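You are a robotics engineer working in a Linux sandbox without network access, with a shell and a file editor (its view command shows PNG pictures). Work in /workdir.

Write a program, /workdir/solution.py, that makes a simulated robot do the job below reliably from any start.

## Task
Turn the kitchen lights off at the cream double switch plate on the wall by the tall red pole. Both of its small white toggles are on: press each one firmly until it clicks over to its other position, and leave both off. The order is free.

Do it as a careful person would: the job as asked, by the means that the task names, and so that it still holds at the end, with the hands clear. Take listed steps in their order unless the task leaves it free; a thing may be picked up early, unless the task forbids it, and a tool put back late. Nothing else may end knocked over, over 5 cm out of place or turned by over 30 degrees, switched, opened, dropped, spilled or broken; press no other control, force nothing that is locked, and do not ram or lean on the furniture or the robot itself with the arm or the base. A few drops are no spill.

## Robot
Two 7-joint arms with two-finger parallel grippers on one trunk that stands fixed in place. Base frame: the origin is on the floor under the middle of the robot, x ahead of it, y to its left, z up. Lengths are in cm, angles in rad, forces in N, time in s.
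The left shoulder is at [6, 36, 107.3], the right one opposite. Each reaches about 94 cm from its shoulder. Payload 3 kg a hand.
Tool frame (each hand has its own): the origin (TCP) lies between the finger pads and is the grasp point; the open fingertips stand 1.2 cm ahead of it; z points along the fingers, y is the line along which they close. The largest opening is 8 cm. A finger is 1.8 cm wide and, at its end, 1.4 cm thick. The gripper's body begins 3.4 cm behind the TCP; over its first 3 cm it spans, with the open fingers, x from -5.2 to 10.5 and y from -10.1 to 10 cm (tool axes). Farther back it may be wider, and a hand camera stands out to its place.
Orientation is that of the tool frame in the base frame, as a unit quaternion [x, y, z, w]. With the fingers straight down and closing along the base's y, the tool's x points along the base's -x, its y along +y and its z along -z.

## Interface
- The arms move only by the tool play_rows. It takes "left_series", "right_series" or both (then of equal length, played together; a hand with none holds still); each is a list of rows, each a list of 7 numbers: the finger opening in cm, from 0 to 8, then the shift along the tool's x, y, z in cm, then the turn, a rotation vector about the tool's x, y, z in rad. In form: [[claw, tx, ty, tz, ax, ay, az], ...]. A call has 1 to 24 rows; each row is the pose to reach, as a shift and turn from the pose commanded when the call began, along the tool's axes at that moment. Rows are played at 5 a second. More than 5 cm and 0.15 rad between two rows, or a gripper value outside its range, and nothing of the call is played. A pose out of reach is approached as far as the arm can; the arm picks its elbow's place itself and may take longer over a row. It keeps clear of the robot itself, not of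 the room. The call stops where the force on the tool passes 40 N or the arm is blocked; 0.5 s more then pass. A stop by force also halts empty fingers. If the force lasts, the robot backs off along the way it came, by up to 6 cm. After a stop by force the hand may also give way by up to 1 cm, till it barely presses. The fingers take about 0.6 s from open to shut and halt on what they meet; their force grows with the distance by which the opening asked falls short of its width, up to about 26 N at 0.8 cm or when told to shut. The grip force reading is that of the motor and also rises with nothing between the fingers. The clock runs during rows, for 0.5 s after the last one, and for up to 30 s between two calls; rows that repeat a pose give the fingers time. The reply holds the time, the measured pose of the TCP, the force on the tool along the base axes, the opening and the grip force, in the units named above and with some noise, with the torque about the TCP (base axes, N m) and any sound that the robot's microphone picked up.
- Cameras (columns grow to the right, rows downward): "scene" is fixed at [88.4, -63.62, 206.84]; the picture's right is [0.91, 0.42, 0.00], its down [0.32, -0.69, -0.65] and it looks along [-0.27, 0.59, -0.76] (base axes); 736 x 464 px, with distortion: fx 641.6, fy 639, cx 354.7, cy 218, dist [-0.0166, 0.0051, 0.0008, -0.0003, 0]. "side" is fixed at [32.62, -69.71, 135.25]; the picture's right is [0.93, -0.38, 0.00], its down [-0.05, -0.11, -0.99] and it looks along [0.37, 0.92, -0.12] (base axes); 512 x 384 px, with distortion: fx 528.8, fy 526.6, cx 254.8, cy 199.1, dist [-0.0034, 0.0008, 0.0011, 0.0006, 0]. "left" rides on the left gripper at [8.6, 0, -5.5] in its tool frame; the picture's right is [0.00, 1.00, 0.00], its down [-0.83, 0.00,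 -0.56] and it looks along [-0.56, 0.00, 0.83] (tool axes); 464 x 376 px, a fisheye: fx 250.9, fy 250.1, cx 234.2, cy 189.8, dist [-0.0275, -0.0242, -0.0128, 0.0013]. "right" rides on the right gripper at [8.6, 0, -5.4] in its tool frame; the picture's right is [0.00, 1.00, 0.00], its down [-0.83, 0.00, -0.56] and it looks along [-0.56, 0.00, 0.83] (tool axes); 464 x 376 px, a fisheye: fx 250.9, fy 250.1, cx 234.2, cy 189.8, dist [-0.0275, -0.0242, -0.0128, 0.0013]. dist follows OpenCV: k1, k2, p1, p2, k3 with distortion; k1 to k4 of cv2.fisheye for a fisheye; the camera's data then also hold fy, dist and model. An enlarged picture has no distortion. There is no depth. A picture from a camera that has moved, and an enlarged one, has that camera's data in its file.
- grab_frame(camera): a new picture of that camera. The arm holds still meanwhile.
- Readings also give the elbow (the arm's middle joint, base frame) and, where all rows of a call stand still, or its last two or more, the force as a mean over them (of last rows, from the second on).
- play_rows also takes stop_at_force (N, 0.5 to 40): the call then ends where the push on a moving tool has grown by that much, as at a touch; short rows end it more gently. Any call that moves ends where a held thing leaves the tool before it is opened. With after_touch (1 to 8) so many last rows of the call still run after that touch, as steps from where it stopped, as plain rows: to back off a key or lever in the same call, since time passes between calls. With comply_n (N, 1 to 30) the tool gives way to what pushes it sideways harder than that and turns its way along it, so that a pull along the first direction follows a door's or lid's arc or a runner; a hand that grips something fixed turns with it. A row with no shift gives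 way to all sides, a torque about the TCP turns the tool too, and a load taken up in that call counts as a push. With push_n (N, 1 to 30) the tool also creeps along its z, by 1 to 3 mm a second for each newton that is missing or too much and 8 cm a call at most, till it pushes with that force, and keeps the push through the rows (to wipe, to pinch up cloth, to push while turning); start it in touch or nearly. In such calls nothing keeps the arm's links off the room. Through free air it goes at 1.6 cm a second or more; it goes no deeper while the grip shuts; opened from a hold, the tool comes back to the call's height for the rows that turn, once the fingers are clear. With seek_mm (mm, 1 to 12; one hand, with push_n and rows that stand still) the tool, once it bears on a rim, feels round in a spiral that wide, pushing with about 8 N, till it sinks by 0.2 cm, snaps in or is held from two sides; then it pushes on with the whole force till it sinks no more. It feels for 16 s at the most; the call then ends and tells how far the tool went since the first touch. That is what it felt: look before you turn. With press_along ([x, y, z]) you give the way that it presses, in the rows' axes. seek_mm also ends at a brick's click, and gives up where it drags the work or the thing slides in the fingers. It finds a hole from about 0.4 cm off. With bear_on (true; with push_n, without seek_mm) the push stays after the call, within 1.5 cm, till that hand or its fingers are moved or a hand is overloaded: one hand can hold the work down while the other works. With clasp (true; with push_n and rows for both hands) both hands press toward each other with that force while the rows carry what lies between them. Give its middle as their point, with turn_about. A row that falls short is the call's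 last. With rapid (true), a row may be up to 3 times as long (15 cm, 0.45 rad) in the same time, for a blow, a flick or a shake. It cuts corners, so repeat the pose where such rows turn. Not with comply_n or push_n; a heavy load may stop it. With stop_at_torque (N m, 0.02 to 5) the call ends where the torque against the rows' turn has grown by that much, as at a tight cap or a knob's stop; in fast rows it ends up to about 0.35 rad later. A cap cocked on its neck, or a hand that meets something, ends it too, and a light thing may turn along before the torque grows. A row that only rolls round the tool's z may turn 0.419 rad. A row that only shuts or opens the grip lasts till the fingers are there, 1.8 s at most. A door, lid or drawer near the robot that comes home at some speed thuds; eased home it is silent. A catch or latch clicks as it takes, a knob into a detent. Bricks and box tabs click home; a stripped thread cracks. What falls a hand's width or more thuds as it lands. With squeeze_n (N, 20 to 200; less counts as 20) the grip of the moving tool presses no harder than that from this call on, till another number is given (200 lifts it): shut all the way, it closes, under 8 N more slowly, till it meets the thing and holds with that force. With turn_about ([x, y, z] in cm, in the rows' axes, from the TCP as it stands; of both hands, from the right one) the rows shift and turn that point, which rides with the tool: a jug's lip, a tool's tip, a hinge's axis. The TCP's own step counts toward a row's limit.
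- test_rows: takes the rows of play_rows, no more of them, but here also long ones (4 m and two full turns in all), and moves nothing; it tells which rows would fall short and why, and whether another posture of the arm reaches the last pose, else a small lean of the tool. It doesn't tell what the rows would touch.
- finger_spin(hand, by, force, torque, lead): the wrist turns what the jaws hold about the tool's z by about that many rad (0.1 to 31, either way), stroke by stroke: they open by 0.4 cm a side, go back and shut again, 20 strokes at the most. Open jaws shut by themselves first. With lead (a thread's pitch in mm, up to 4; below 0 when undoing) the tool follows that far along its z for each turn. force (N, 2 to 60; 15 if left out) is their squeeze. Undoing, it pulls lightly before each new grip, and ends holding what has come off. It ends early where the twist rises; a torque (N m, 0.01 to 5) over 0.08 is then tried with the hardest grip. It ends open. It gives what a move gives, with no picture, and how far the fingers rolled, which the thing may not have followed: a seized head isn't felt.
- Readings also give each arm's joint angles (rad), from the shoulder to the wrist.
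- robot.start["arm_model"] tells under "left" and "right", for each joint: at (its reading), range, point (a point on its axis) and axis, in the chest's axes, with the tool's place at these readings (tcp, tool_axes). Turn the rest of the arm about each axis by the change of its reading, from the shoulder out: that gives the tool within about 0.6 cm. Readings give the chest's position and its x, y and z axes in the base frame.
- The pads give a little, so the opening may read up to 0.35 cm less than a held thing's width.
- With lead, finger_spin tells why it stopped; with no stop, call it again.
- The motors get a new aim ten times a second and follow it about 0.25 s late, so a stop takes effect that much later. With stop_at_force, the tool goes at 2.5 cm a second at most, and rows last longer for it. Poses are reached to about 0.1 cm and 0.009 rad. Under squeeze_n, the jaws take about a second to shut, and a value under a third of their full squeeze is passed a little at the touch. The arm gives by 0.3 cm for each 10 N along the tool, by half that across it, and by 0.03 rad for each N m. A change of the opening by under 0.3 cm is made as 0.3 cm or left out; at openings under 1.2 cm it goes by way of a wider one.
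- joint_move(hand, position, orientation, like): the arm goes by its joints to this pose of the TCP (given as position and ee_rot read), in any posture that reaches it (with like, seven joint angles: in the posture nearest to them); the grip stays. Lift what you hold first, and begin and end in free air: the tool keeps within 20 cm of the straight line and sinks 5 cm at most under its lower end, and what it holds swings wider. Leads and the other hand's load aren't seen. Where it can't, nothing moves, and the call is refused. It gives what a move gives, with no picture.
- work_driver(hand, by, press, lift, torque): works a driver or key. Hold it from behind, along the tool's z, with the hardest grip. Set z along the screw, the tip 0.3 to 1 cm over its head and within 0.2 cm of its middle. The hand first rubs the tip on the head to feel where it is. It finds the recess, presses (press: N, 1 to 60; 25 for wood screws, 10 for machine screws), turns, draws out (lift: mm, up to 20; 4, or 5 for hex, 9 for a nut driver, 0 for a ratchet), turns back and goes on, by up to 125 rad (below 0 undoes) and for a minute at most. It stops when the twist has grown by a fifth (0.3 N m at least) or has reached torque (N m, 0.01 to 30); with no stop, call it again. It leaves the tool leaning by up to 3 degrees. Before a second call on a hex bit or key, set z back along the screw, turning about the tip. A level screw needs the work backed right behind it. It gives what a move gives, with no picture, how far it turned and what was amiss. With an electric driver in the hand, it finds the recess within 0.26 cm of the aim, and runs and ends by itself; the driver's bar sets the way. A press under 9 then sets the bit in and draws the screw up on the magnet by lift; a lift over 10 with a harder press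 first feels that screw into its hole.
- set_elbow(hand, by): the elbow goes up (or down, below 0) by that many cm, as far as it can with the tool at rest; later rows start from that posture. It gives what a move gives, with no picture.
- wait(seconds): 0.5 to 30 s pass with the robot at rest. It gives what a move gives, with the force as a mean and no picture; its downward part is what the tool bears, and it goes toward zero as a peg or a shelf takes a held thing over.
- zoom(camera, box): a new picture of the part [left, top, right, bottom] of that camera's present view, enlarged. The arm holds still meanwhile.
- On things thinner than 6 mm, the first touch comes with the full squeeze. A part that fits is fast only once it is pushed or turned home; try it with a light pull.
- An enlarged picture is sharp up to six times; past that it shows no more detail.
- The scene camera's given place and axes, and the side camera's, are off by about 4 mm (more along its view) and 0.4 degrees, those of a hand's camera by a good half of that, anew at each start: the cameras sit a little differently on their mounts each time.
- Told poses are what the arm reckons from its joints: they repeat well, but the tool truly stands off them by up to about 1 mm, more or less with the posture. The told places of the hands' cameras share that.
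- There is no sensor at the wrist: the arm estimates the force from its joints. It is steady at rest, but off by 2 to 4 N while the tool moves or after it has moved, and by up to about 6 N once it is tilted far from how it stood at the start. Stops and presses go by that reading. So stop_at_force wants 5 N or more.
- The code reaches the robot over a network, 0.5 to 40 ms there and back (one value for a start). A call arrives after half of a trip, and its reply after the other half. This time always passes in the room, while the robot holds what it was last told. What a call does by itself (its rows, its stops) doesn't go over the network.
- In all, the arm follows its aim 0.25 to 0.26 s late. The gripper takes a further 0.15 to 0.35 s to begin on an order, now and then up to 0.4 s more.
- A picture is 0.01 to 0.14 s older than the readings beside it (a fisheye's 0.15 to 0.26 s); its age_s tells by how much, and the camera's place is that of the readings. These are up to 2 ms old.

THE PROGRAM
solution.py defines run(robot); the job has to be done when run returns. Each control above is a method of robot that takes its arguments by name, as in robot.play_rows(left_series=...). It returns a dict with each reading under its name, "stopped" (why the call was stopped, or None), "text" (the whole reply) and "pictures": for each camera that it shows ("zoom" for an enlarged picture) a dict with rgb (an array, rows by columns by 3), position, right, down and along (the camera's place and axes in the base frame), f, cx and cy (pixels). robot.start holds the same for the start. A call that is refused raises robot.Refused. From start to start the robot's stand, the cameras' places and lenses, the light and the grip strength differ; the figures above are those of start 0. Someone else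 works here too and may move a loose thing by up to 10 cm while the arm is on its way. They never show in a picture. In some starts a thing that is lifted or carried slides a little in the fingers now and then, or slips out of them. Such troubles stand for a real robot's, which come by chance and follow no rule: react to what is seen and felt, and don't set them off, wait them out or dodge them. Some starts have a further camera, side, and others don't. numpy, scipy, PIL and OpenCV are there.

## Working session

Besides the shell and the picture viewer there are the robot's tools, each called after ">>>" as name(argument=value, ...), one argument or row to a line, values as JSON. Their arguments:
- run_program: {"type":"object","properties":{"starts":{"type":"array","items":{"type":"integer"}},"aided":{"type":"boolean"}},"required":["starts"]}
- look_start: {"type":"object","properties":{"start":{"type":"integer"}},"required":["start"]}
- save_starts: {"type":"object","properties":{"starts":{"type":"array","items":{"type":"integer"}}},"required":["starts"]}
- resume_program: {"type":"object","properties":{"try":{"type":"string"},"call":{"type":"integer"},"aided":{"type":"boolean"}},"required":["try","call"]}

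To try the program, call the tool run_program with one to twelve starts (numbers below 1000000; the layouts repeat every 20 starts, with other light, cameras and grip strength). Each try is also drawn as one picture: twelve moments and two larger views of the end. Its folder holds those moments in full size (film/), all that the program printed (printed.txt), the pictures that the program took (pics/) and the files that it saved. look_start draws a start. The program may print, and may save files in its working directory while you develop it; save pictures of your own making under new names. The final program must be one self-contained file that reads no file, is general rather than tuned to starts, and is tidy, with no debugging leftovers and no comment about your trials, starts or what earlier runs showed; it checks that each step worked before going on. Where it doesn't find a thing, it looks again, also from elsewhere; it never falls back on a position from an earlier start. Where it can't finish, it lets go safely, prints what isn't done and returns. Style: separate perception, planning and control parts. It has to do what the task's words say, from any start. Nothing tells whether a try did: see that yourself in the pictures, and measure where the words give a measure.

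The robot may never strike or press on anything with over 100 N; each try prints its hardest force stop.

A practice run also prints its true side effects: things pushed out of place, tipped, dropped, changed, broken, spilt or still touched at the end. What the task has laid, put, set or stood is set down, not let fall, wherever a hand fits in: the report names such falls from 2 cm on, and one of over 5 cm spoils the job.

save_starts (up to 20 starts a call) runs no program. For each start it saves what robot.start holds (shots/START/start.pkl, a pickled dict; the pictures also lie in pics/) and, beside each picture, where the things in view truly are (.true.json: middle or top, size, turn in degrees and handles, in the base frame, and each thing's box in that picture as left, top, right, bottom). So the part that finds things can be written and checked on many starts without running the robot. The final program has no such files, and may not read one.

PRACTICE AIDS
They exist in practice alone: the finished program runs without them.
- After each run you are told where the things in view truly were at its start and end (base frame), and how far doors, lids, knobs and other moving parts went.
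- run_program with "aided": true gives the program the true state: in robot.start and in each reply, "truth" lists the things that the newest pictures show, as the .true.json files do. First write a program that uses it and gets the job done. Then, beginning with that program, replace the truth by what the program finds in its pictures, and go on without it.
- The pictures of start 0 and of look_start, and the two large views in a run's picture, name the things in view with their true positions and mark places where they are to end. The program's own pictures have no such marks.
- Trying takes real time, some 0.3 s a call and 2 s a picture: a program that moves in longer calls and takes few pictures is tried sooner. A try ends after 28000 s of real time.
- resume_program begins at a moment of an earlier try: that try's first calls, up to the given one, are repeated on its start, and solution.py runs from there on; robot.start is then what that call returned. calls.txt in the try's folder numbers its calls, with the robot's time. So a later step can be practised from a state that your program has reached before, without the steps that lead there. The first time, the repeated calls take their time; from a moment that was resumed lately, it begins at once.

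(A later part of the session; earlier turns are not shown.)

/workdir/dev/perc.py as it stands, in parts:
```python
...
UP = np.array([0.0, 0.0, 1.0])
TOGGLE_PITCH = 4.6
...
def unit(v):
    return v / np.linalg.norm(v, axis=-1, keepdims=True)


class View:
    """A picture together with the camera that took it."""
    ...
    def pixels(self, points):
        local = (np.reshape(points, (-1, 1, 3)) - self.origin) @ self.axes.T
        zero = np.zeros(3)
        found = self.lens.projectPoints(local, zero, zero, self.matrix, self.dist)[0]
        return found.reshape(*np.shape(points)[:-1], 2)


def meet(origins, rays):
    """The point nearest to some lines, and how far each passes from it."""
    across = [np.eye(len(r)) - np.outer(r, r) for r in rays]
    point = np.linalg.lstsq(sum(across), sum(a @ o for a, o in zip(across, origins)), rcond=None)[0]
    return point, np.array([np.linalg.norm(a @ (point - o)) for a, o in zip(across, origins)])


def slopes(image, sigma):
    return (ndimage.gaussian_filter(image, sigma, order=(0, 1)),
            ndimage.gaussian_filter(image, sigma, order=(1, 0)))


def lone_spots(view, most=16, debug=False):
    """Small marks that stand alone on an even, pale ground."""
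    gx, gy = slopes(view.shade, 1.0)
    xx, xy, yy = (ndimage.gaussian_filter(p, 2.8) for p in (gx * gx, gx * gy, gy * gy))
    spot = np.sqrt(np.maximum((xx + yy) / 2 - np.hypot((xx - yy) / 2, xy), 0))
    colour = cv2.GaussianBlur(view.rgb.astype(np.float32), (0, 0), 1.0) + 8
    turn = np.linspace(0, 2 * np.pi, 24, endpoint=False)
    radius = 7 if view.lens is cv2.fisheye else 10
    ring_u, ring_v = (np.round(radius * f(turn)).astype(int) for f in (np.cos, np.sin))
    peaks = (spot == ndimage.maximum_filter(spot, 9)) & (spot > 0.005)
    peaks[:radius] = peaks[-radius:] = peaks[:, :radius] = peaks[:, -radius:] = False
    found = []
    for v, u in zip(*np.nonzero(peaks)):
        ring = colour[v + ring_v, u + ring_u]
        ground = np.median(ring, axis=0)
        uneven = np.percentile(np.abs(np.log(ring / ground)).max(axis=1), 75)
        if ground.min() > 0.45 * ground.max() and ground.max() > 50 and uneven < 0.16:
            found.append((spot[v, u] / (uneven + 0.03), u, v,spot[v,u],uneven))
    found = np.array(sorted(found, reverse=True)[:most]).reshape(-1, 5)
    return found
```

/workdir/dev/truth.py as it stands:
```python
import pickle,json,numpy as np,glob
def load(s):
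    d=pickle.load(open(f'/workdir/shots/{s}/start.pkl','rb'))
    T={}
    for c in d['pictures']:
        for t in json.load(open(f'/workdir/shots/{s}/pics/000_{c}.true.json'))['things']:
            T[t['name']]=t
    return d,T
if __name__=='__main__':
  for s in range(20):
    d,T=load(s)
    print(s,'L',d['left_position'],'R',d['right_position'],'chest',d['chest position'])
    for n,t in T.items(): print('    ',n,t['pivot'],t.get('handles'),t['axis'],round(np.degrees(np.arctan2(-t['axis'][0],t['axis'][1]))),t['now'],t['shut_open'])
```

```bash
cd /workdir; python3 - <<'E'
s=open('dev/perc.py').read()
s=s[:s.index('def lone_spots')]+'''def lone_spots(view, most=30):
    """Rays to small marks that stand alone on an even, pale ground, and their strengths."""
    gx, gy = slopes(view.shade, 1.0)
    xx, xy, yy = (ndimage.gaussian_filter(p, 3.0) for p in (gx * gx, gx * gy, gy * gy))
    spot = np.sqrt(np.maximum((xx + yy) / 2 - np.hypot((xx - yy) / 2, xy), 0))
    v, u = np.nonzero((spot == ndimage.maximum_filter(spot, 9)) & (spot > 0.01))
    colour = np.log(cv2.GaussianBlur(view.rgb.astype(np.float32), (0, 0), 1.0) + 8)
    colour = np.pad(colour, ((15, 15), (15, 15), (0, 0)))
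    turn = np.linspace(0, 2 * np.pi, 24, endpoint=False)
    strength = np.zeros(len(u))
    for radius in (7, 10, 15):
        du, dv = (15 + np.round(radius * f(turn)).astype(int) for f in (np.cos, np.sin))
        ring = colour[v[:, None] + dv, u[:, None] + du]
        ground = np.median(ring, axis=1)
        uneven = np.percentile(np.abs(ring - ground[:, None]).max(axis=2), 75, axis=1)
        pale = (np.ptp(ground, axis=1) < 0.8) & (ground.max(axis=1) > np.log(50))
        strength = np.maximum(strength, pale * (uneven < 0.16) * np.minimum(spot[v, u], 0.06) / (uneven + 0.03))
    best = [i for i in np.argsort(-strength)[:most] if strength[i] > 0]
    if not best:
        return np.zeros((0, 3)), np.zeros(0)
    return view.rays(np.c_[u[best], v[best]]), strength[best]


def pole_bearing(view):
    """Level direction from the camera to the tallest red, upright thing in view."""
    red, green, blue = view.rgb.astype(float).transpose(2, 0, 1)
    count, labels = cv2.connectedComponents(((red > 2.3 * np.maximum(green, blue)) & (red > 45)).astype(np.uint8))
    tallest, bearing = 0.15, None
    for label in np.nonzero(np.bincount(labels.ravel())[1:] > 60)[0] + 1:
        rays = view.rays(np.argwhere(labels == label)[:, ::-1])
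        level = unit(np.median(unit(rays[:, :2]), axis=0))
        height = np.ptp(np.arcsin(rays[:, 2]))
        width = 3.5 * np.std(rays[:, :2] @ [-level[1], level[0]])
        if height > max(tallest, 3 * width):
            tallest, bearing = height, level
    return bearing


def find_pole(views):
    sights = [(v.origin[:2], b) for v in views if (b := pole_bearing(v)) is not None]
    best, votes = None, 1
    for pair in itertools.combinations(sights, 2):
        if abs(pair[0][1] @ pair[1][1]) > np.cos(0.25):
            continue
        point = meet(*zip(*pair))[0]
        agree = [(o, b) for o, b in sights if np.linalg.norm(unit(point - o) - b) < 0.04]
        if len(agree) > votes:
            best, votes = meet(*zip(*agree))[0], len(agree)
    return best,votes


def find_toggle_pairs(views, pole):
    spots = [lone_spots(v) for v in views]
    points = []
    for (va, (ra, _)), (vb, (rb, _)) in itertools.combinations(zip(views, spots), 2):
        for a, b in itertools.product(ra, rb):
            normal = np.cross(a, b)
            sine = np.linalg.norm(normal)
            if sine > 0.2 and abs(normal @ (vb.origin - va.origin)) < 2.0 * sine:
                point = meet((va.origin, vb.origin), (a, b))[0]
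                if np.linalg.norm(point[:2] - pole) < 45 and 60 < point[2] < 170 and min((point - va.origin) @ a, (point - vb.origin) @ b) > 15:
                    points.append((point, (va, vb)))
    found = []
    for (p, by_p), (q, by_q) in itertools.combinations(points, 2):
        if by_p != by_q or abs(np.linalg.norm(p - q) - TOGGLE_PITCH) > 1.0 or abs(p[2] - q[2]) > 1.0:
            continue
        score, sights = 0, []
        for view, (rays, strength) in zip(views, spots):
            if not len(rays):
                continue
            miss = np.linalg.norm(np.cross(rays[None], np.array([p, q])[:, None] - view.origin), axis=2)
            i, j = miss.argmin(axis=1)
            if i != j and max(miss[0, i], miss[1, j]) < 1.8:
                score += min(strength[i], strength[j])
                sights.append((view.origin, rays[i], rays[j]))
        if len(sights) >= 2:
            origins, to_p, to_q = zip(*sights)
            found.append((score, np.array([meet(origins, to_p)[0], meet(origins, to_q)[0]]),len(sights)))
    return sorted(found, key=lambda f: -f[0])
'''
open('dev/perc.py','w').write(s)
E
cat > dev/t_coarse.py <<'E'
import sys,os,time; sys.path.insert(0,'dev')
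from truth import *
from perc import *
np.set_printoptions(precision=1,suppress=True,linewidth=200)
for s in sorted(map(int,os.listdir('shots'))):
    d,T=load(s); out=f'{s:5d}'
    X=np.array([T[k+' kitchen light switch']['centre'] for k in ('front','back')]); P=np.array(T['back kitchen light switch']['pivot'][:2])+[4.2,-16]
    for cams in (('scene','side','left','right'),('scene','left','right')):
        V=[View(d['pictures'][c]) for c in cams]; pole,n=find_pole(V); out+=f' | pole {np.linalg.norm(pole-P):.1f} {n}'
        F=find_toggle_pairs(V,pole)
        good=[f for f in F if np.linalg.norm(f[1].mean(0)-X.mean(0))<2.5]; bad=[f for f in F if np.linalg.norm(f[1].mean(0)-X.mean(0))>=2.5]
        if good:
            g=good[0]; t=g[1][1]-g[1][0]; a=(np.degrees(np.arctan2(t[1],t[0]))+45+90)%180-90
            out+=f' good {g[0]:.2f} n{g[2]} e={np.linalg.norm(g[1].mean(0)-X.mean(0)):.1f} yaw {a:5.1f}'
        else: out+=' NONE'+' '*24
        out+=f' bad {bad[0][0]:.2f} {bad[0][1].mean(0)-X.mean(0)}' if bad else ' '*10
    print(out)
E
time python3 dev/t_coarse.py
```

```text
    0 | pole 0.1 4 good 1.16 n2 e=0.5 yaw  -0.4 bad 1.02 [-24.  -15.3  26.9] | pole 0.1 3 NONE                         bad 0.77 [-22.3 -42.2  14.7]
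    1 | pole 0.2 4 good 1.84 n3 e=0.8 yaw  -2.5 bad 1.08 [-19.4 -11.6  26.7] | pole 0.2 3 NONE                         bad 1.03 [-0.9  4.2 -5.3]
    2 | pole 0.3 4 good 2.67 n4 e=0.3 yaw   0.4 bad 1.06 [ 0.2  2.2 -3.9] | pole 0.4 3 good 2.27 n3 e=0.4 yaw   0.5 bad 1.06 [ 0.2  2.2 -3.9]
    3 | pole 0.3 4 good 1.60 n3 e=1.3 yaw  -1.6 bad 1.43 [ 2.5 -0.6 -1.4] | pole 0.3 3 good 1.05 n2 e=1.5 yaw  -0.8 bad 0.88 [ 2.4 -0.7 -1.5]
    4 | pole 0.2 4 good 2.14 n3 e=0.5 yaw  -0.9 bad 1.20 [ 2.4 -0.1 -2.3] | pole 0.3 3 good 1.74 n2 e=1.0 yaw  -0.5 bad 1.20 [ 2.4 -0.1 -2.3]
    5 | pole 0.3 4 good 3.05 n4 e=0.2 yaw  -0.3 bad 1.15 [-0.5  4.2 -7.4] | pole 0.3 3 good 2.37 n3 e=0.4 yaw  -0.7          
    6 | pole 0.4 4 good 0.91 n2 e=1.0 yaw  -3.9 bad 1.18 [-32.4  -8.5   1. ] | pole 0.5 3 NONE                         bad 1.18 [-32.4  -8.5   1. ]
    7 | pole 0.1 4 NONE                         bad 1.19 [-19.7 -39.4  24.9] | pole 0.1 3 NONE                         bad 1.19 [-19.7 -39.4  24.9]
    8 | pole 0.3 4 good 1.91 n3 e=0.5 yaw  -2.6 bad 1.27 [-30.7  -7.3  -7.6] | pole 0.4 3 good 1.42 n2 e=0.6 yaw  -2.4 bad 1.27 [-30.7  -7.3  -7.6]
    9 | pole 0.3 4 good 1.15 n2 e=0.8 yaw   0.2 bad 0.73 [-30.6 -38.1  14.8] | pole 0.2 3 NONE                         bad 0.48 [-1.4  2.1  5.3]
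   10 | pole 0.6 4 good 2.11 n3 e=0.6 yaw  -0.3 bad 0.81 [-0.8 -7.8  7.6] | pole 0.7 3 good 1.51 n2 e=1.2 yaw  -0.5          
   11 | pole 0.1 4 good 1.84 n3 e=0.1 yaw  -3.8 bad 1.08 [-26.1  -9.7  25.7] | pole 0.5 3 good 1.52 n2 e=0.3 yaw  -9.2 bad 1.08 [-26.1  -9.7  25.7]
   12 | pole 0.3 4 good 1.46 n3 e=0.6 yaw  -8.4 bad 1.12 [-0.3  2.4 -1.1] | pole 0.2 3 good 1.13 n2 e=0.7 yaw  -4.1 bad 0.40 [ 5.8  0.4 -6.2]
   13 | pole 0.3 4 good 1.03 n2 e=0.3 yaw   2.1 bad 1.44 [-17.7 -19.3  12.5] | pole 0.1 3 NONE                         bad 0.50 [-30.    0.3  -9.3]
   14 | pole 0.1 4 good 1.09 n2 e=0.4 yaw  -1.7 bad 0.87 [ 0.8 -6.2  7.8] | pole 0.3 3 NONE                                  
   15 | pole 0.1 4 good 1.54 n3 e=0.5 yaw   1.0 bad 1.14 [-24.4 -17.8  12.9] | pole 0.1 3 good 1.03 n2 e=0.7 yaw   1.6 bad 1.10 [-34.6  -2.7  -9.3]
   16 | pole 0.4 4 good 1.11 n2 e=0.8 yaw  -4.0 bad 1.40 [-22.5 -21.2  25.7] | pole 0.3 3 good 1.11 n2 e=0.8 yaw  -4.0 bad 1.40 [-22.5 -21.2  25.7]
   17 | pole 0.3 4 good 1.56 n3 e=0.6 yaw  -5.3 bad 0.76 [-0.5 -5.1  6.1] | pole 0.2 3 good 1.14 n2 e=0.9 yaw  -5.3          
   18 | pole 0.5 4 good 2.17 n3 e=1.0 yaw   0.7 bad 1.33 [-33.9  -4.6   3.1] | pole 0.3 3 good 1.43 n2 e=1.4 yaw   0.4 bad 1.33 [-33.9  -4.6   3.1]
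   19 | pole 0.3 4 good 2.05 n3 e=0.5 yaw  -4.5 bad 1.08 [ 3.8 -1.9 -2.1] | pole 0.3 3 good 1.69 n2 e=0.4 yaw  -0.8 bad 1.08 [ 3.8 -1.9 -2.1]
   20 | pole 0.3 4 good 1.40 n2 e=1.2 yaw  -3.5 bad 1.31 [-33.    0.8   2.5] | pole 0.3 3 good 1.40 n2 e=1.2 yaw  -3.5 bad 1.31 [-33.    0.8   2.5]
   21 | pole 0.2 4 good 2.73 n4 e=0.1 yaw   0.6 bad 1.45 [ 0.5  2.2 -1.9] | pole 0.4 3 good 2.07 n3 e=0.2 yaw   0.0 bad 1.45 [ 0.5  2.2 -1.9]
   22 | pole 0.7 4 NONE                                   | pole 0.8 3 NONE                                  
   23 | pole 0.4 4 good 2.65 n4 e=0.6 yaw  -0.1 bad 1.42 [-34.9  -2.4  -4. ] | pole 0.4 3 good 2.09 n3 e=0.7 yaw  -0.1 bad 1.42 [-34.9  -2.4  -4. ]
   24 | pole 0.2 4 good 1.78 n3 e=1.1 yaw  -0.0 bad 0.99 [-30.2 -12.3  29.2] | pole 0.2 3 good 1.39 n2 e=1.2 yaw   0.0 bad 0.97 [-30.2  -4.1  17.4]
   25 | pole 0.3 4 good 2.16 n3 e=0.3 yaw   0.8 bad 1.12 [-0.2  2.8 -2.8] | pole 0.4 3 good 1.67 n2 e=0.7 yaw   1.3 bad 1.12 [-0.2  2.8 -2.8]
   26 | pole 0.4 4 good 1.34 n2 e=0.8 yaw   3.2 bad 1.31 [-34.2  -5.7  -4.7] | pole 0.5 3 NONE                         bad 1.31 [-34.2  -5.7  -4.7]
   27 | pole 0.6 4 good 2.52 n4 e=0.3 yaw  -0.6 bad 1.44 [-0.4  1.6  2.7] | pole 0.4 3 good 1.91 n3 e=0.3 yaw  -0.4 bad 0.58 [-0.4  1.6  2.7]
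   28 | pole 0.1 4 good 1.13 n2 e=0.7 yaw  -6.3 bad 1.12 [-34.6  -6.1   7.4] | pole 0.1 3 NONE                         bad 1.12 [-34.6  -6.1   7.4]
   29 | pole 0.4 4 good 1.43 n2 e=1.0 yaw   0.0 bad 1.24 [-35.7  -4.3   2.2] | pole 0.5 3 good 1.43 n2 e=1.0 yaw   0.0 bad 1.24 [-35.7  -4.3   2.2]
   30 | pole 0.4 4 good 1.71 n3 e=0.5 yaw  -0.9 bad 0.84 [-25.7 -13.9  42. ] | pole 0.3 3 good 0.93 n2 e=0.5 yaw  -0.2          
   31 | pole 0.6 4 good 1.71 n3 e=0.6 yaw  -1.4 bad 1.23 [-34.1  -7.4  -1.2] | pole 0.8 3 good 1.29 n2 e=0.7 yaw  -1.4 bad 1.23 [-34.1  -7.4  -1.2]
   32 | pole 0.3 4 good 2.44 n3 e=0.3 yaw  -0.6 bad 1.27 [-19.9 -12.   18.7] | pole 0.4 3 good 1.94 n2 e=0.4 yaw  -0.9 bad 1.27 [-19.9 -12.   18.7]
   33 | pole 0.1 4 good 1.52 n3 e=0.4 yaw  -2.8 bad 1.25 [-34.4  -4.    2.8] | pole 0.2 3 good 1.23 n2 e=0.3 yaw  -2.6 bad 1.25 [-34.4  -4.    2.8]
   34 | pole 0.1 4 good 1.39 n2 e=0.4 yaw   0.9 bad 0.93 [ 3.3 -1.1 -2.1] | pole 0.2 3 good 1.39 n2 e=0.4 yaw   0.9 bad 0.93 [ 3.3 -1.1 -2.1]
   35 | pole 0.2 4 good 2.27 n4 e=0.7 yaw   0.4 bad 1.08 [-28.8  -1.3  21.5] | pole 0.3 3 good 1.98 n3 e=0.5 yaw   2.6          
   36 | pole 0.0 4 NONE                         bad 1.21 [-33.4  -4.1  -4.8] | pole 0.1 3 NONE                         bad 1.21 [-33.4  -4.1  -4.8]
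   37 | pole 0.5 4 good 1.91 n3 e=0.5 yaw  -1.9 bad 1.25 [-21.3  -6.1  20.1] | pole 0.2 3 good 1.41 n2 e=0.5 yaw  -2.3 bad 1.25 [-21.3  -6.1  20.1]
   38 | pole 0.2 4 good 1.41 n2 e=0.5 yaw   2.4 bad 1.24 [-24.  -26.6  37.4] | pole 0.4 3 good 0.55 n2 e=2.2 yaw -63.7          
   39 | pole 0.4 4 good 1.19 n2 e=0.4 yaw   1.7 bad 0.70 [-25.7 -18.9  12.2] | pole 0.5 3 NONE                         bad 0.48 [-31.4  -6.1  -2.8]
  140 | pole 0.7 4 good 1.84 n3 e=0.5 yaw  -2.3 bad 0.97 [-28.9 -22.9  16.2] | pole 0.7 3 good 1.22 n2 e=0.7 yaw  -4.3 bad 0.97 [-28.9 -22.9  16.2]
  241 | pole 0.7 4 good 1.42 n2 e=1.1 yaw  -9.1 bad 1.49 [-25.6 -17.2  24.2] | pole 0.6 3 good 1.42 n2 e=1.1 yaw  -9.1 bad 1.09 [-32.5  -6.7   7.8]
  342 | pole 0.2 4 good 1.31 n2 e=0.9 yaw   1.9           | pole 0.1 3 NONE                                  
  443 | pole 0.5 4 good 1.19 n2 e=0.5 yaw  -0.7 bad 1.18 [-30.7  -4.4   2.2] | pole 0.6 3 NONE                         bad 1.18 [-30.7  -4.4   2.2]
  544 | pole 0.2 4 good 1.80 n3 e=0.3 yaw  -2.4 bad 1.08 [-0.4 -6.6  8.3] | pole 0.3 3 good 1.38 n2 e=0.8 yaw   0.8          
  645 | pole 0.4 4 good 1.09 n2 e=0.7 yaw  -1.1 bad 1.16 [-33.7  -3.9 -12.4] | pole 0.4 3 NONE                         bad 1.16 [-33.7  -3.9 -12.4]
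  746 | pole 0.3 4 good 1.12 n2 e=0.9 yaw   3.1 bad 0.85 [3.2 0.6 0.2] | pole 0.3 3 good 1.12 n2 e=0.9 yaw   3.1 bad 0.85 [3.2 0.6 0.2]
  847 | pole 0.5 4 good 2.12 n3 e=0.7 yaw   1.4 bad 1.01 [ 0.1 -4.9  6.6] | pole 0.6 3 good 1.55 n2 e=0.7 yaw   1.3 bad 0.98 [ 4.4 -1.9 -3. ]
  948 | pole 0.1 4 good 2.22 n4 e=0.5 yaw  -0.3 bad 1.31 [-18.8 -19.4  19.2] | pole 0.2 3 good 1.79 n3 e=0.6 yaw  -0.4 bad 1.31 [-18.8 -19.4  19.2]
 1049 | pole 0.6 4 good 1.55 n3 e=0.4 yaw   0.4 bad 1.11 [-11.9 -25.7  31.4] | pole 0.6 3 good 1.55 n3 e=0.4 yaw   0.4 bad 0.53 [-33.4  -1.5   0.4]
 1150 | pole 0.3 4 good 1.32 n2 e=0.8 yaw   0.7 bad 1.16 [-35.8 -27.7  18.5] | pole 0.4 3 good 1.32 n2 e=0.8 yaw   0.7 bad 1.16 [-35.8 -27.7  18.5]
 1251 | pole 0.3 4 good 2.44 n4 e=0.4 yaw   1.5 bad 0.68 [-21.2 -42.2  36.2] | pole 0.5 3 good 2.04 n3 e=0.3 yaw  -0.0 bad 0.60 [ -0.5 -28.1  20.5]
 1352 | pole 0.2 4 good 2.12 n3 e=0.4 yaw  -1.3 bad 0.97 [-27.6 -14.6  22.1] | pole 0.1 3 good 1.61 n2 e=0.3 yaw  -1.7          
 1453 | pole 0.2 4 good 2.29 n3 e=0.4 yaw  -1.2 bad 0.79 [-27.4 -20.2   8.6] | pole 0.2 3 good 1.83 n2 e=0.6 yaw  -1.1 bad 0.70 [-31.3 -28.7   8.3]
 1554 | pole 0.5 4 good 1.46 n2 e=1.0 yaw   0.4 bad 1.00 [-1.1 -4.8  7. ] | pole 0.8 3 NONE                                  
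 1655 | pole 0.3 4 good 1.63 n3 e=0.5 yaw   0.7 bad 1.54 [-30.2 -11.8   3.9] | pole 0.4 3 good 1.63 n3 e=0.5 yaw   0.7 bad 1.36 [-34.   -6.2  -3.5]
 1756 | pole 0.5 4 good 1.72 n3 e=0.5 yaw  -0.2 bad 1.16 [-35.1  -4.6  -8.5] | pole 0.5 3 good 1.23 n2 e=0.9 yaw  -0.1 bad 1.16 [-35.1  -4.6  -8.5]
 1857 | pole 0.1 4 good 1.71 n2 e=0.8 yaw  -1.9 bad 1.25 [-25.5 -17.9  26.6] | pole 0.1 3 good 1.71 n2 e=0.8 yaw  -1.9 bad 1.25 [-25.5 -17.9  26.6]
 1958 | pole 0.3 4 good 1.14 n2 e=0.7 yaw   1.1 bad 0.87 [-17.2 -41.   13.8] | pole 0.4 3 NONE                         bad 0.39 [3.8 1.3 1.9]
 2059 | pole 0.3 4 good 1.99 n3 e=0.4 yaw  -1.5 bad 1.15 [-30.8   1.    7.1] | pole 0.3 3 good 1.53 n2 e=0.6 yaw  -1.3 bad 1.15 [-30.8   1.    7.1]
real	0m31.205s
user	0m28.819s
sys	0m1.030s
```

```bash
cd /workdir; cat >> dev/perc.py <<'E'


PLATE_HALF = 5.7
PLATE_THICK = 0.5
SIDES = ((0, 1), (1, 0), (0, -1), (-1, 0))


@dataclass
class Plate:
    centre: np.ndarray
    yaw: float

    @property
    def axes(self):
        c, s = np.cos(self.yaw), np.sin(self.yaw)
        return np.array([[s, -c, 0], UP, [-c, -s, 0]])

    def at(self, *local):
        return self.centre + np.stack(np.broadcast_arrays(*local), axis=-1) @ self.axes


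def sample(view, image, points):
    u, v = np.moveaxis(view.pixels(points), -1, 0)
    return ndimage.map_coordinates(image, (v, u), order=1, mode="nearest")


def trace_side(view, plate, side, reach):
    step = 0.05
    outward, along = np.array(side), np.array(side[::-1])
    run = np.linspace(-1, 1, 41)
    offset = np.arange(-2 * reach, 2 * reach + step / 2, step)
    spots = (PLATE_HALF + offset)[:, None, None] * outward + (0.7 * PLATE_HALF * run)[:, None] * along
    strip = sample(view, ndimage.gaussian_filter(view.shade, 1.0), plate.at(spots[..., 0], spots[..., 1], 0))
    slope = ndimage.gaussian_filter1d(strip, 1.0, axis=0, order=1)
    slope -= ndimage.gaussian_filter1d(slope, 5.0, axis=0)
    ends = np.nonzero(np.abs(offset) <= reach)[0]
    a, b = (g.ravel() for g in np.meshgrid(ends, ends))
    rows = np.round(a[:, None] + (b - a)[:, None] * (run + 1) / 2).astype(int)
    lines = slope[rows, np.arange(len(run))]
    score = np.abs(lines.mean(axis=1))
    k = score.argmax()
    found = spots[[a[k], b[k]], [0, -1]]
    return view.rays(view.pixels(plate.at(found[:, 0], found[:, 1], 0))), score[k], np.mean(np.sign(lines[k]) == np.sign(lines[k].mean())), found@outward, np.sign(lines[k].mean())
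E
cat > dev/t_edges.py <<'E'
import sys,glob,pickle; sys.path.insert(0,'dev')
from perc import *
np.set_printoptions(precision=2,suppress=True,linewidth=200)
R=[]
for f in sorted(glob.glob('runs/003_*/looks.pkl')):
    S=pickle.load(open(f,'rb')); P=Plate((S[0]['a']+S[0]['b'])/2,np.pi/4)
    R.append([[(lambda r:(r[3].mean(),r[1]*100,r[2],r[4]))(trace_side(View(s['zoom']),P,sd,1.0)) for sd in SIDES] for s in S])
R=np.array(R)
for k in range(6):
    print(k,'pos',R[:,k,:,0].mean(0),'sd',R[:,k,:,0].std(0),'size',(R[:,k,:2,0]+R[:,k,2:,0]).mean(0),(R[:,k,:2,0]+R[:,k,2:,0]).std(0),'minscore',R[:,k,:,1].min(0),'agree',R[:,k,:,2].min(0),'sign',R[:,k,:,3].mean(0))
E
python3 dev/t_edges.py
```

```text
0 pos [5.76 5.62 5.47 5.76] sd [0.14 0.17 0.13 0.13] size [11.23 11.39] [0.11 0.1 ] minscore [4.07 1.49 5.22 6.07] agree [1. 1. 1. 1.] sign [-1. -1. -1. -1.]
1 pos [5.77 5.61 5.46 5.76] sd [0.14 0.18 0.18 0.11] size [11.23 11.37] [0.14 0.15] minscore [5.12 1.09 4.49 7.63] agree [1. 1. 1. 1.] sign [-1. -1. -1. -1.]
2 pos [5.58 5.56 5.52 5.79] sd [0.21 0.15 0.17 0.1 ] size [11.1  11.35] [0.14 0.15] minscore [3.11 1.44 7.71 6.87] agree [1. 1. 1. 1.] sign [-1. -1. -1. -1.]
3 pos [5.59 5.52 5.5  5.79] sd [0.16 0.16 0.17 0.12] size [11.09 11.31] [0.15 0.16] minscore [3.01 1.07 7.83 7.01] agree [1. 1. 1. 1.] sign [-1. -1. -1. -1.]
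4 pos [5.52 5.57 5.55 5.65] sd [0.2  0.15 0.16 0.16] size [11.07 11.21] [0.16 0.15] minscore [2.61 2.11 7.1  9.9 ] agree [1. 1. 1. 1.] sign [-1. -1. -1. -1.]
5 pos [5.65 5.66 5.59 5.77] sd [0.16 0.15 0.2  0.17] size [11.24 11.43] [0.11 0.12] minscore [ 3.26  3.26  4.31 11.25] agree [1. 1. 1. 1.] sign [-1. -1. -1. -1.]
```

```bash
cd /workdir; cat > solution.py <<'E'
"""Turn the lights off at the double switch plate beside the red pole.

The pole and the plate are found in the pictures, and the plate is measured by its
outline in the hand's camera. For each toggle the shut fingers feel for the plate's
face, stand off it a little and press the toggle over; a picture then confirms it.
Lengths are in cm, angles in rad, forces in N.
"""
import itertools
from dataclasses import dataclass

import cv2
import numpy as np
from scipy import ndimage
from scipy.optimize import least_squares
from scipy.spatial.transform import Rotation

UP = np.array([0.0, 0.0, 1.0])

# A two-gang toggle plate.
PLATE_HALF = np.array([5.68, 5.58])     # half width, half height
TOGGLE_PITCH = 4.6
TOGGLES = {"left": -TOGGLE_PITCH / 2, "right": TOGGLE_PITCH / 2}
TIP_RISE, TIP_OUT = 0.75, 1.6           # a toggle's tip, from its pivot in the plate's face

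# The gripper, from its TCP.
FINGERTIP = 1.2                         # ahead
FINGER = 1.4                            # across, with the jaws shut
BODY_SIDE = 5.2                         # on the side without the camera

TOUCH_FORCE = 7.0
PRESS_FORCE = 32.0


class Failure(Exception):
    """A step did not work, and the job can't go on."""


def unit(vectors):
    return vectors / np.linalg.norm(vectors, axis=-1, keepdims=True)


# ---------------------------------------------------------------- perception

class View:
    """A picture together with the camera that took it."""

    def __init__(self, picture):
        self.rgb = np.asarray(picture["rgb"])
        self.shade = np.log(self.rgb.mean(axis=2, dtype=np.float32) + 8)
        self.origin = np.asarray(picture["position"], float)
        self.axes = np.array([picture[k] for k in ("right", "down", "along")], float)
        self.matrix = np.array([[picture["f"], 0, picture["cx"]],
                                [0, picture.get("fy", picture["f"]), picture["cy"]],
                                [0, 0, 1]], float)
        self.dist = np.asarray(picture.get("dist", np.zeros(5)), float)
        self.lens = cv2.fisheye if picture.get("model") == "fisheye" else cv2

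    def rays(self, pixels):
        """Unit directions, in the base frame, through these pixels."""
        pixels = np.array(pixels, float).reshape(-1, 1, 2)
        flat = self.lens.undistortPoints(pixels, self.matrix, self.dist).reshape(-1, 2)
        return unit(np.c_[flat, np.ones(len(flat))] @ self.axes)

    def pixels(self, points):
        """Where these points of the base frame lie in the picture."""
        local = (np.reshape(points, (-1, 1, 3)) - self.origin) @ self.axes.T
        zero = np.zeros(3)
        found = self.lens.projectPoints(local, zero, zero, self.matrix, self.dist)[0]
        return found.reshape(*np.shape(points)[:-1], 2)

    def sample(self, image, points):
        """Values, at these points, of an image as large as the picture."""
        u, v = np.moveaxis(self.pixels(points), -1, 0)
        return ndimage.map_coordinates(image, (v, u), order=1, mode="nearest")

    def box_round(self, points):
        """The part of the picture that holds these points; None if that is next to nothing."""
        pixels, size = self.pixels(points), self.rgb.shape[1::-1]
        low, high = np.clip([pixels.min(axis=0), pixels.max(axis=0)], 0, size).astype(int)
        if np.min((points - self.origin) @ self.axes[2]) <= 0 or np.min(high - low) < 20:
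            return None
        return [*low.tolist(), *high.tolist()]


@dataclass
class Plate:
    """An upright plate: the middle of its face, and the heading that looks straight at it."""
    centre: np.ndarray
    yaw: float

    @property
    def axes(self):
        """Rows: to the right along the wall, up, and out of the wall."""
        c, s = np.cos(self.yaw), np.sin(self.yaw)
        return np.array([[s, -c, 0], UP, [-c, -s, 0]])

    def at(self, right, up, out):
        return self.centre + np.stack(np.broadcast_arrays(right, up, out), axis=-1) @ self.axes

    def local(self, points):
        return (points - self.centre) @ self.axes.T

    def hit(self, origin, rays):
        """Where rays meet the plane of the face, as (right, up)."""
        origin, rays = self.local(origin), rays @ self.axes.T
        return origin[:2] - rays[:, :2] * origin[2] / rays[:, 2:]


def meet(origins, rays):
    """The point nearest to some lines."""
    across = [np.eye(len(ray)) - np.outer(ray, ray) for ray in rays]
    pulls = sum(a @ origin for a, origin in zip(across, origins))
    return np.linalg.lstsq(sum(across), pulls, rcond=None)[0]


def pole_bearing(view):
    """The level direction to the tallest red, slim, upright thing in view, or None."""
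    red, green, blue = view.rgb.astype(float).transpose(2, 0, 1)
    labels = ndimage.label((red > 2.3 * np.maximum(green, blue)) & (red > 45))[0]
    tallest, bearing = 0.15, None
    for label in np.nonzero(np.bincount(labels.ravel())[1:] > 60)[0] + 1:
        rays = view.rays(np.argwhere(labels == label)[:, ::-1])
        level = unit(np.median(unit(rays[:, :2]), axis=0))
        height = np.ptp(np.arcsin(rays[:, 2]))
        width = 3.5 * np.std(rays[:, :2] @ [-level[1], level[0]])
        if height > max(tallest, 3 * width):
            tallest, bearing = height, level
    return bearing


def find_pole(views):
    """The pole's (x, y), where the bearings of most cameras cross, or None."""
    sights = [(view.origin[:2], pole_bearing(view)) for view in views]
    sights = [sight for sight in sights if sight[1] is not None]
    best = []
    for pair in itertools.combinations(sights, 2):
        if abs(pair[0][1] @ pair[1][1]) < np.cos(0.25):
            point = meet(*zip(*pair))
            agreeing = [(o, b) for o, b in sights if np.linalg.norm(unit(point - o) - b) < 0.04]
            best = max(best, agreeing, key=len)
    return meet(*zip(*best)) if len(best) >= 2 else None


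def lone_spots(view, most=30):
    """Rays to small marks that stand alone on an even, pale ground, and their strengths."""
    gx, gy = (ndimage.gaussian_filter(view.shade, 1.0, order=o) for o in ((0, 1), (1, 0)))
    xx, xy, yy = (ndimage.gaussian_filter(p, 3.0) for p in (gx * gx, gx * gy, gy * gy))
    corner = np.sqrt(np.maximum((xx + yy) / 2 - np.hypot((xx - yy) / 2, xy), 0))
    v, u = np.nonzero((corner == ndimage.maximum_filter(corner, 9)) & (corner > 0.01))
    colour = np.log(cv2.GaussianBlur(view.rgb.astype(np.float32), (0, 0), 1.0) + 8)
    turn = np.linspace(0, 2 * np.pi, 24, endpoint=False)
    strength = np.zeros(len(u))
    for radius in (7, 10, 15):
        du, dv = np.round([radius * np.cos(turn), radius * np.sin(turn)]).astype(int)
        ring = colour[np.clip(v[:, None] + dv, 0, colour.shape[0] - 1),
                      np.clip(u[:, None] + du, 0, colour.shape[1] - 1)]
        ground = np.median(ring, axis=1)
        uneven = np.percentile(np.abs(ring - ground[:, None]).max(axis=2), 75, axis=1)
        plain = (uneven < 0.16) & (np.ptp(ground, axis=1) < 0.8) & (ground.max(axis=1) > np.log(50))
        strength = np.maximum(strength, plain * np.minimum(corner[v, u], 0.06) / (uneven + 0.03))
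    best = [i for i in np.argsort(-strength)[:most] if strength[i] > 0]
    rays = view.rays(np.c_[u[best], v[best]]) if best else np.zeros((0, 3))
    return rays, strength[best]


def crossings(origin_a, rays_a, origin_b, rays_b):
    """Points ahead of two cameras where a ray of the one all but meets a ray of the other."""
    for a, b in itertools.product(rays_a, rays_b):
        normal = np.cross(a, b)
        sine = np.linalg.norm(normal)
        if sine > 0.2 and abs(normal @ (origin_b - origin_a)) < 2.0 * sine:
            point = meet((origin_a, origin_b), (a, b))
            if min((point - origin_a) @ a, (point - origin_b) @ b) > 15:
                yield point


def guess_plates(views, pole):
    """Plates that pairs of spots near the pole suggest, the best supported first."""
    spots = [(view.origin, *lone_spots(view)) for view in views]
    spots = [spot for spot in spots if len(spot[1])]
    guesses = []
    for a, b in itertools.combinations(spots, 2):
        points = [p for p in crossings(*a[:2], *b[:2])
                  if np.linalg.norm(p[:2] - pole) < 45 and 60 < p[2] < 170]
        for p, q in itertools.combinations(points, 2):
            if abs(np.linalg.norm(p - q) - TOGGLE_PITCH) > 1.0 or abs(p[2] - q[2]) > 1.0:
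                continue
            support, sights = 0.0, []
            for origin, rays, strength in spots:
                miss = np.linalg.norm(np.cross(rays, np.array([[p], [q]]) - origin), axis=2)
                i, j = miss.argmin(axis=1)
                worst = max(miss[0, i], miss[1, j])
                if i != j and worst < 1.8:
                    support += min(strength[i], strength[j], 0.5) * np.exp(-(worst / 1.5) ** 2)
                    sights.append((origin, rays[i], rays[j]))
            if len(sights) >= 2:
                origins, to_p, to_q = zip(*sights)
                guesses.append((support, plate_behind(meet(origins, to_p), meet(origins, to_q))))
    plates = []
    for _, plate in sorted(guesses, key=lambda guess: -guess[0]):
        if all(np.linalg.norm(plate.centre - other.centre) > 1.5 for other in plates):
            plates.append(plate)
    return plates


def plate_behind(p, q):
    """The plate, facing the robot, that has its toggles at these two points."""
    middle, inward = (p + q) / 2, unit(np.cross(UP, q - p))
    inward *= np.sign(inward @ middle)
    return Plate(middle + TIP_OUT / 2 * inward, np.arctan2(inward[1], inward[0]))


def trace_side(view, plate, outward, reach):
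    """Rays to two points of the sharpest straight edge near a side, and how clear it is."""
    run = np.linspace(0, 1, 41)
    offsets = np.arange(-reach - 1, reach + 1, 0.05)
    strip = ((PLATE_HALF @ np.abs(outward) + offsets)[:, None, None] * outward
             + 1.4 * (run[:, None] - 0.5) * PLATE_HALF * outward[::-1])
    points = plate.at(strip[..., 0], strip[..., 1], 0)
    shade = view.sample(ndimage.gaussian_filter(view.shade, 1.0), points)
    drop = -ndimage.gaussian_filter1d(shade, 1.0, axis=0, order=1)
    drop -= ndimage.gaussian_filter1d(drop, 5.0, axis=0)
    near = np.nonzero(np.abs(offsets) <= reach)[0]
    first, last = (grid.ravel() for grid in np.meshgrid(near, near))
    rows = np.round(first[:, None] + (last - first)[:, None] * run).astype(int)
    lines = drop[rows, np.arange(len(run))]
    best = np.abs(lines.mean(axis=1)).argmax()
    clearness = abs(lines[best].mean()) / (lines[best].std() + 0.002)
    return unit(points[[first[best], last[best]], [0, -1]] - view.origin), clearness


def fit_plate(views, guess):
    """The plate whose outline the views show near the guess, or None if they show none."""
    sides = np.array([[1, 0], [0, 1], [-1, 0], [0, -1]])
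    plate = guess
    for reach in (1.8, 1.0, 0.4):
        edges = [(view.origin, side, *trace_side(view, plate, side, reach))
                 for view in views for side in sides]

        def misfit(x):
            trial = Plate(x[:3], x[3])
            return np.concatenate([trial.hit(origin, rays) @ side - PLATE_HALF @ np.abs(side)
                                   for origin, side, rays, _ in edges])

        def cost(x):
            return np.r_[misfit(x), 0.02 * (x[:3] - guess.centre), 0.3 * (x[3] - guess.yaw)]

        fit = least_squares(cost, np.r_[plate.centre, plate.yaw], loss="soft_l1", f_scale=0.1)
        plate = Plate(fit.x[:3], fit.x[3])
    clear = min(edge[3] for edge in edges)
    worst = np.abs(misfit(fit.x)).max()
    standout = min(max(tip_standout(view, plate, across)) for view in views for across in TOGGLES.values())
    STATS.append((clear, worst, standout))
    return plate if clear > 0.8 and worst < 0.4 and standout > 2.0 else None

STATS = []

def tip_standout(view, plate, across):
    """How much sharper than the bare face it is where a toggle's tip would be: (up, down)."""
    edges = ndimage.gaussian_gradient_magnitude(view.shade, 1.2)
    right, up = np.meshgrid(np.linspace(-0.5, 0.5, 11), np.linspace(-0.3, 0.3, 7))
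    bare = np.median([view.sample(edges, plate.at(6 * right, 2 * up + z, 0)) for z in (-3.8, 3.8)])
    return [view.sample(edges, plate.at(across + right, up + z, TIP_OUT)).mean() / (bare + 0.001)
            for z in (TIP_RISE, -TIP_RISE)]


def toggle_lean(view, plate, across):
    """1 for a toggle that points up, -1 for one that points down, 0 if that isn't clear."""
    up, down = tip_standout(view, plate, across)
    return int(up > 1.5 * down) - int(down > 1.5 * up)


# ------------------------------------------------------------------ planning

def choose_hand(pole):
    return "right" if pole[1] < 0 else "left"


def survey_poses(hand, position, axes, camera, pole):
    """Poses near the present one, or drawn back from it, whose camera faces the pole."""
    outward = -1 if hand == "right" else 1
    for back, aside, rise, turn in ((3, 0, 0, 0.3), (8, 12, -4, 0.3), (12, 4, 6, 0.6), (12, 4, -8, -0.3)):
        place = position + [-back, outward * aside, rise]
        heading = np.arctan2(*(pole - place[:2])[::-1]) - outward * turn
        look = camera.axes[2]
        pitch = Rotation.from_rotvec((-0.5 - np.arcsin(look[2])) * unit(np.cross(look, UP)))
        yaw = Rotation.from_rotvec((heading - np.arctan2(look[1], look[0])) * UP)
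        yield place, (yaw * pitch).as_matrix() @ axes


def working_axes(plate, pole):
    """Fingers square to the wall, one over the other, and the camera away from the pole."""
    beside = plate.local(np.r_[pole, plate.centre[2]])[0]
    if abs(beside) < TOGGLE_PITCH / 2 + BODY_SIDE + 3:
        raise Failure("the pole leaves the hand no room at the plate")
    x, z = -np.sign(beside) * plate.axes[0], -plate.axes[2]
    return np.c_[x, np.cross(z, x), z]


def far_place(plate):
    """A place well clear of the wall that has the plate in view."""
    return plate.at(0, 7, 20)


def near_place(plate):
    """A place level with the toggles, from where their lean is plain to see."""
    return plate.at(0, 0, 11)


def ready_place(plate, across, lean, gap):
    """Fingertips this far off the face, just beside a toggle on the side that it leans to."""
    return plate.at(across, lean * (FINGER + TIP_RISE + 1.15), FINGERTIP + gap)


# ------------------------------------------------------------------- control

class Arm:
    """One arm, with its fingers kept shut, and its camera."""

    def __init__(self, robot, hand):
        self.robot, self.hand, self.reply = robot, hand, robot.wait(seconds=0.5)

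    @property
    def position(self):
        return np.array(self.reply[self.hand + "_position"], float)

    @property
    def axes(self):
        return Rotation.from_quat(self.reply[self.hand + "_ee_rot"]).as_matrix()

    @property
    def force(self):
        return np.array(self.reply[self.hand + "_contact_force"], float)

    def shift(self, way, step=2.0, turn=(0, 0, 0), **stops):
        """Go straight from the commanded pose; gives the reason of a stop, or None."""
        whole = np.r_[way @ self.axes, turn]
        count = int(np.clip(np.ceil(max(np.linalg.norm(way) / step, np.linalg.norm(turn) / 0.08)), 1, 24))
        rows = [[0.0, *(whole * k / count).tolist()] for k in range(1, count + 1)]
        self.reply = self.robot.play_rows(**{self.hand + "_series": rows}, **stops)
        return self.reply["stopped"]

    def move_to(self, position, axes, step=2.0):
        """Go to a pose through free air, and check that the tool got there."""
        for _ in range(3):
            turn = Rotation.from_matrix(self.axes.T @ axes).as_rotvec()
            stopped = self.shift(position - self.position, step, turn)
            if stopped:
                raise Failure(f"the {self.hand} arm was stopped on its way: {stopped}")
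            turned = Rotation.from_matrix(self.axes.T @ axes).magnitude()
            if np.linalg.norm(position - self.position) < 0.3 and turned < 0.03:
                return
        raise Failure(f"the {self.hand} arm does not reach {np.round(position, 1)}")

    def look(self):
        """A picture from the hand's camera, once the arm has settled."""
        self.reply = self.robot.wait(seconds=0.5)
        return grab(self.robot, self.hand)

    def zoom(self, view, plate):
        """An enlarged picture of the plate's part of the present view, or None."""
        box = view.box_round(plate.at([-8.5, -8.5, 8.5, 8.5], [-8.5, 8.5, -8.5, 8.5], 0))
        return box and View(self.robot.zoom(camera=self.hand, box=box)["pictures"]["zoom"])


def grab(robot, camera):
    return View(robot.grab_frame(camera=camera)["pictures"][camera])


def feel_face(arm, plate):
    """Creep to the plate till the fingertips touch; gives how far out its face truly lies."""
    for _ in range(4):
        stopped = arm.shift(-1.0 * plate.axes[2], step=0.05, stop_at_force=TOUCH_FORCE)
        out = plate.local(arm.position)[2] - FINGERTIP
        if stopped and out < 1.0:
            return out
        if out < -1.2:
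            break
    raise Failure("the plate's face is not felt where it was seen")


def press_over(arm, way):
    """Press along a unit vector in small steps till it clicks; tells whether it did."""
    resting = arm.force
    for length in [1.2] + [0.15] * 12:
        stopped = arm.shift(length * way, step=0.1)
        if "click" in str(self_heard(arm)):
            return True
        if stopped or (resting - arm.force) @ way > PRESS_FORCE:
            break
    return False

def self_heard(arm):
    return arm.reply.get("heard")


# ------------------------------------------------------------------- the job

def locate_pole(robot, views):
    """The pole's (x, y); the hands draw back, and all cameras look anew, till it is seen."""
    for _ in range(2):
        pole = find_pole(views)
        if pole is not None:
            return pole
        for hand in ("left", "right"):
            arm = Arm(robot, hand)
            arm.move_to(arm.position + [-6, 0, 0], arm.axes)
        views += [grab(robot, camera) for camera in robot.start["pictures"]]
    pole = find_pole(views)
    if pole is None:
        raise Failure("the red pole was not found")
    return pole


def locate_plate(arm, views, pole):
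    """Look toward the pole from place after place till a guess shows a plate's outline."""
    for pose in survey_poses(arm.hand, arm.position, arm.axes, arm.look(), pole):
        arm.move_to(*pose)
        views.append(arm.look())
        for guess in guess_plates(views, pole)[:4]:
            close = arm.zoom(views[-1], guess)
            plate = close and fit_plate([close], guess)
            DUMP.append(('survey', list(views), guess, close, plate))
            if plate:
                return plate
    raise Failure("the switch plate was not found")

DUMP = []

def inspect(arm, plate, place, axes):
    """The plate and its toggles' leans as seen from a place, or from beside that place."""
    for aside, out in ((0, 0), (2, 2), (-1, 4)):
        arm.move_to(place + aside * axes[:, 0] - out * axes[:, 2], axes)
        close = arm.zoom(arm.look(), plate)
        seen = close and fit_plate([close], plate)
        DUMP.append(('inspect', None, plate, close, seen))
        if seen:
            leans = {name: toggle_lean(close, seen, across) for name, across in TOGGLES.items()}
            print('seen', seen, leans, STATS[-1], [tip_standout(close, seen, a) for a in TOGGLES.values()])
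            if all(leans.values()):
                return seen, leans
    raise Failure("the plate and its toggles can't be made out from near by")


def flip(arm, plate, axes, across, lean, gap):
    """Press one toggle over with the fingertips this far off the face; tells if it clicked."""
    arm.move_to(ready_place(plate, across, lean, 3.0), axes)
    arm.move_to(ready_place(plate, across, lean, 1.3), axes, step=0.5)
    face = feel_face(arm, plate)
    arm.move_to(ready_place(plate, across, lean, face + gap), axes, step=0.3)
    clicked = press_over(arm, -lean * UP)
    print('face', face, 'clicked', clicked, plate.local(arm.position), arm.force)
    arm.shift(3 * plate.axes[2], step=1.0)
    return clicked


def turn_off(arm, plate, pole, still_on):
    """Press each toggle to its other position; names leave still_on as that is seen done."""
    axes = working_axes(plate, pole)
    plate, _ = inspect(arm, plate, far_place(plate), axes)
    axes = working_axes(plate, pole)
    plate, on = inspect(arm, plate, near_place(plate), axes)
    leans = on
    for name, across in TOGGLES.items():
        for gap in (0.65, 0.45, 0.8):
            if leans[name] == on[name]:
                clicked = flip(arm, plate, axes, across, on[name], gap)
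                _, leans = inspect(arm, plate, near_place(plate), axes)
                still_on[:] = [n for n in TOGGLES if leans[n] == on[n]]
                print(f"{name} toggle: {'click' if clicked else 'no click'}, "
                      f"seen {'on' if name in still_on else 'off'}")
    arm.move_to(far_place(plate), axes)


def run(robot):
    still_on = list(TOGGLES)
    arm = plate = None
    try:
        views = [View(picture) for picture in robot.start["pictures"].values()]
        pole = locate_pole(robot, views)
        arm = Arm(robot, choose_hand(pole))
        plate = locate_plate(arm, views, pole)
        print('survey', plate, STATS)
        turn_off(arm, plate, pole, still_on)
    except (Failure, robot.Refused) as reason:
        print(f"Stopped: {reason}")
        if plate:
            arm.shift(max(0, 15 - plate.local(arm.position)[2]) * plate.axes[2])
    import pickle
    pickle.dump([(k, v and [dict(x.__dict__, lens=None) for x in v], g.__dict__, c and dict(c.__dict__, lens=None), p and p.__dict__) for k, v, g, c, p in DUMP], open('dump.pkl', 'wb'))
    if still_on:
        print(f"Not done: not seen off: {' and '.join(still_on)} toggle.")
    else:
        print("Done: both toggles are off.")
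E
cat > dev/t_fine.py <<'E'
import sys,glob,pickle; sys.path.insert(0,'.')
from solution import *
np.set_printoptions(precision=2,suppress=True,linewidth=200)
rng=np.random.default_rng(0); R=[]
for f in sorted(glob.glob('runs/003_*/looks.pkl')):
    S=pickle.load(open(f,'rb')); P=Plate((S[0]['a']+S[0]['b'])/2,np.pi/4); r=[]
    for s in S:
        v=View(s['zoom']); p=fit_plate([v],Plate(P.centre+rng.normal(size=3)*.5,P.yaw+rng.normal()*.06))
        if p is None: print('none',f,s['tag'],STATS[-1]); p=P
        r.append([*P.local(p.centre),np.degrees(p.yaw)-45,*STATS[-1],*[np.divide(*tip_standout(v,p,a)) for a in TOGGLES.values()]])
    R.append(r)
R=np.array(R)
for k in range(6): print(k,'\n mean',R[:,k].mean(0),'\n sd  ',R[:,k].std(0),'\n min ',R[:,k].min(0),'\n max ',R[:,k].max(0))
E
time python3 dev/t_fine.py
```

```text
0 
 mean [-0.11  0.18  0.12  0.27  5.57  0.02 19.55  5.64  4.99] 
 sd   [0.14 0.15 0.23 0.43 1.53 0.02 4.02 0.54 0.51] 
 min  [-0.34  0.02 -0.1  -0.46  3.72  0.   13.11  4.54  4.15] 
 max  [ 0.24  0.44  0.6   0.89  9.64  0.07 25.91  6.68  6.14]
1 
 mean [-0.11  0.19  0.07  0.26  3.95  0.01 15.31  6.89  8.39] 
 sd   [0.12 0.15 0.22 0.19 0.77 0.02 3.45 0.66 1.27] 
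 min  [-0.32 -0.15 -0.27 -0.07  2.34  0.    9.86  5.8   6.25] 
 max  [ 0.05  0.45  0.49  0.65  5.07  0.05 21.07  7.81 10.36]
2 
 mean [-0.09  0.03 -0.07 -0.26  3.76  0.01 11.55  2.48  3.81] 
 sd   [0.12 0.18 0.2  0.27 0.86 0.02 2.62 0.32 0.37] 
 min  [-0.33 -0.35 -0.38 -0.78  2.34  0.    7.01  1.92  3.42] 
 max  [ 0.12  0.34  0.3   0.28  5.37  0.05 14.99  3.19  4.6 ]
3 
 mean [-0.1   0.05 -0.09 -0.17  3.6   0.01 11.99  0.12  3.47] 
 sd   [0.14 0.14 0.22 0.25 0.72 0.02 3.29 0.03 0.26] 
 min  [-0.36 -0.24 -0.36 -0.55  2.6   0.    6.84  0.07  2.98] 
 max  [ 0.19  0.35  0.28  0.32  4.99  0.05 16.95  0.17  4.05]
4 
 mean [ 0.04 -0.01 -0.15  0.4   3.68  0.03 13.95  0.09  0.08] 
 sd   [0.15 0.17 0.21 0.83 0.76 0.03 4.91 0.03 0.03] 
 min  [-0.2  -0.33 -0.4  -0.85  1.7   0.    6.77  0.05  0.04] 
 max  [ 0.35  0.23  0.22  1.29  4.92  0.1  22.08  0.17  0.13]
5 
 mean [-0.11  0.08  0.17  0.11  4.45  0.02 14.54  0.53  0.32] 
 sd   [0.18 0.16 0.24 0.43 0.66 0.02 4.12 0.12 0.07] 
 min  [-0.42 -0.28 -0.13 -0.42  3.16  0.    8.23  0.35  0.22] 
 max  [ 0.24  0.34  0.62  1.08  5.68  0.07 20.03  0.72  0.41]
real	0m5.988s
user	0m5.619s
sys	0m0.270s
```

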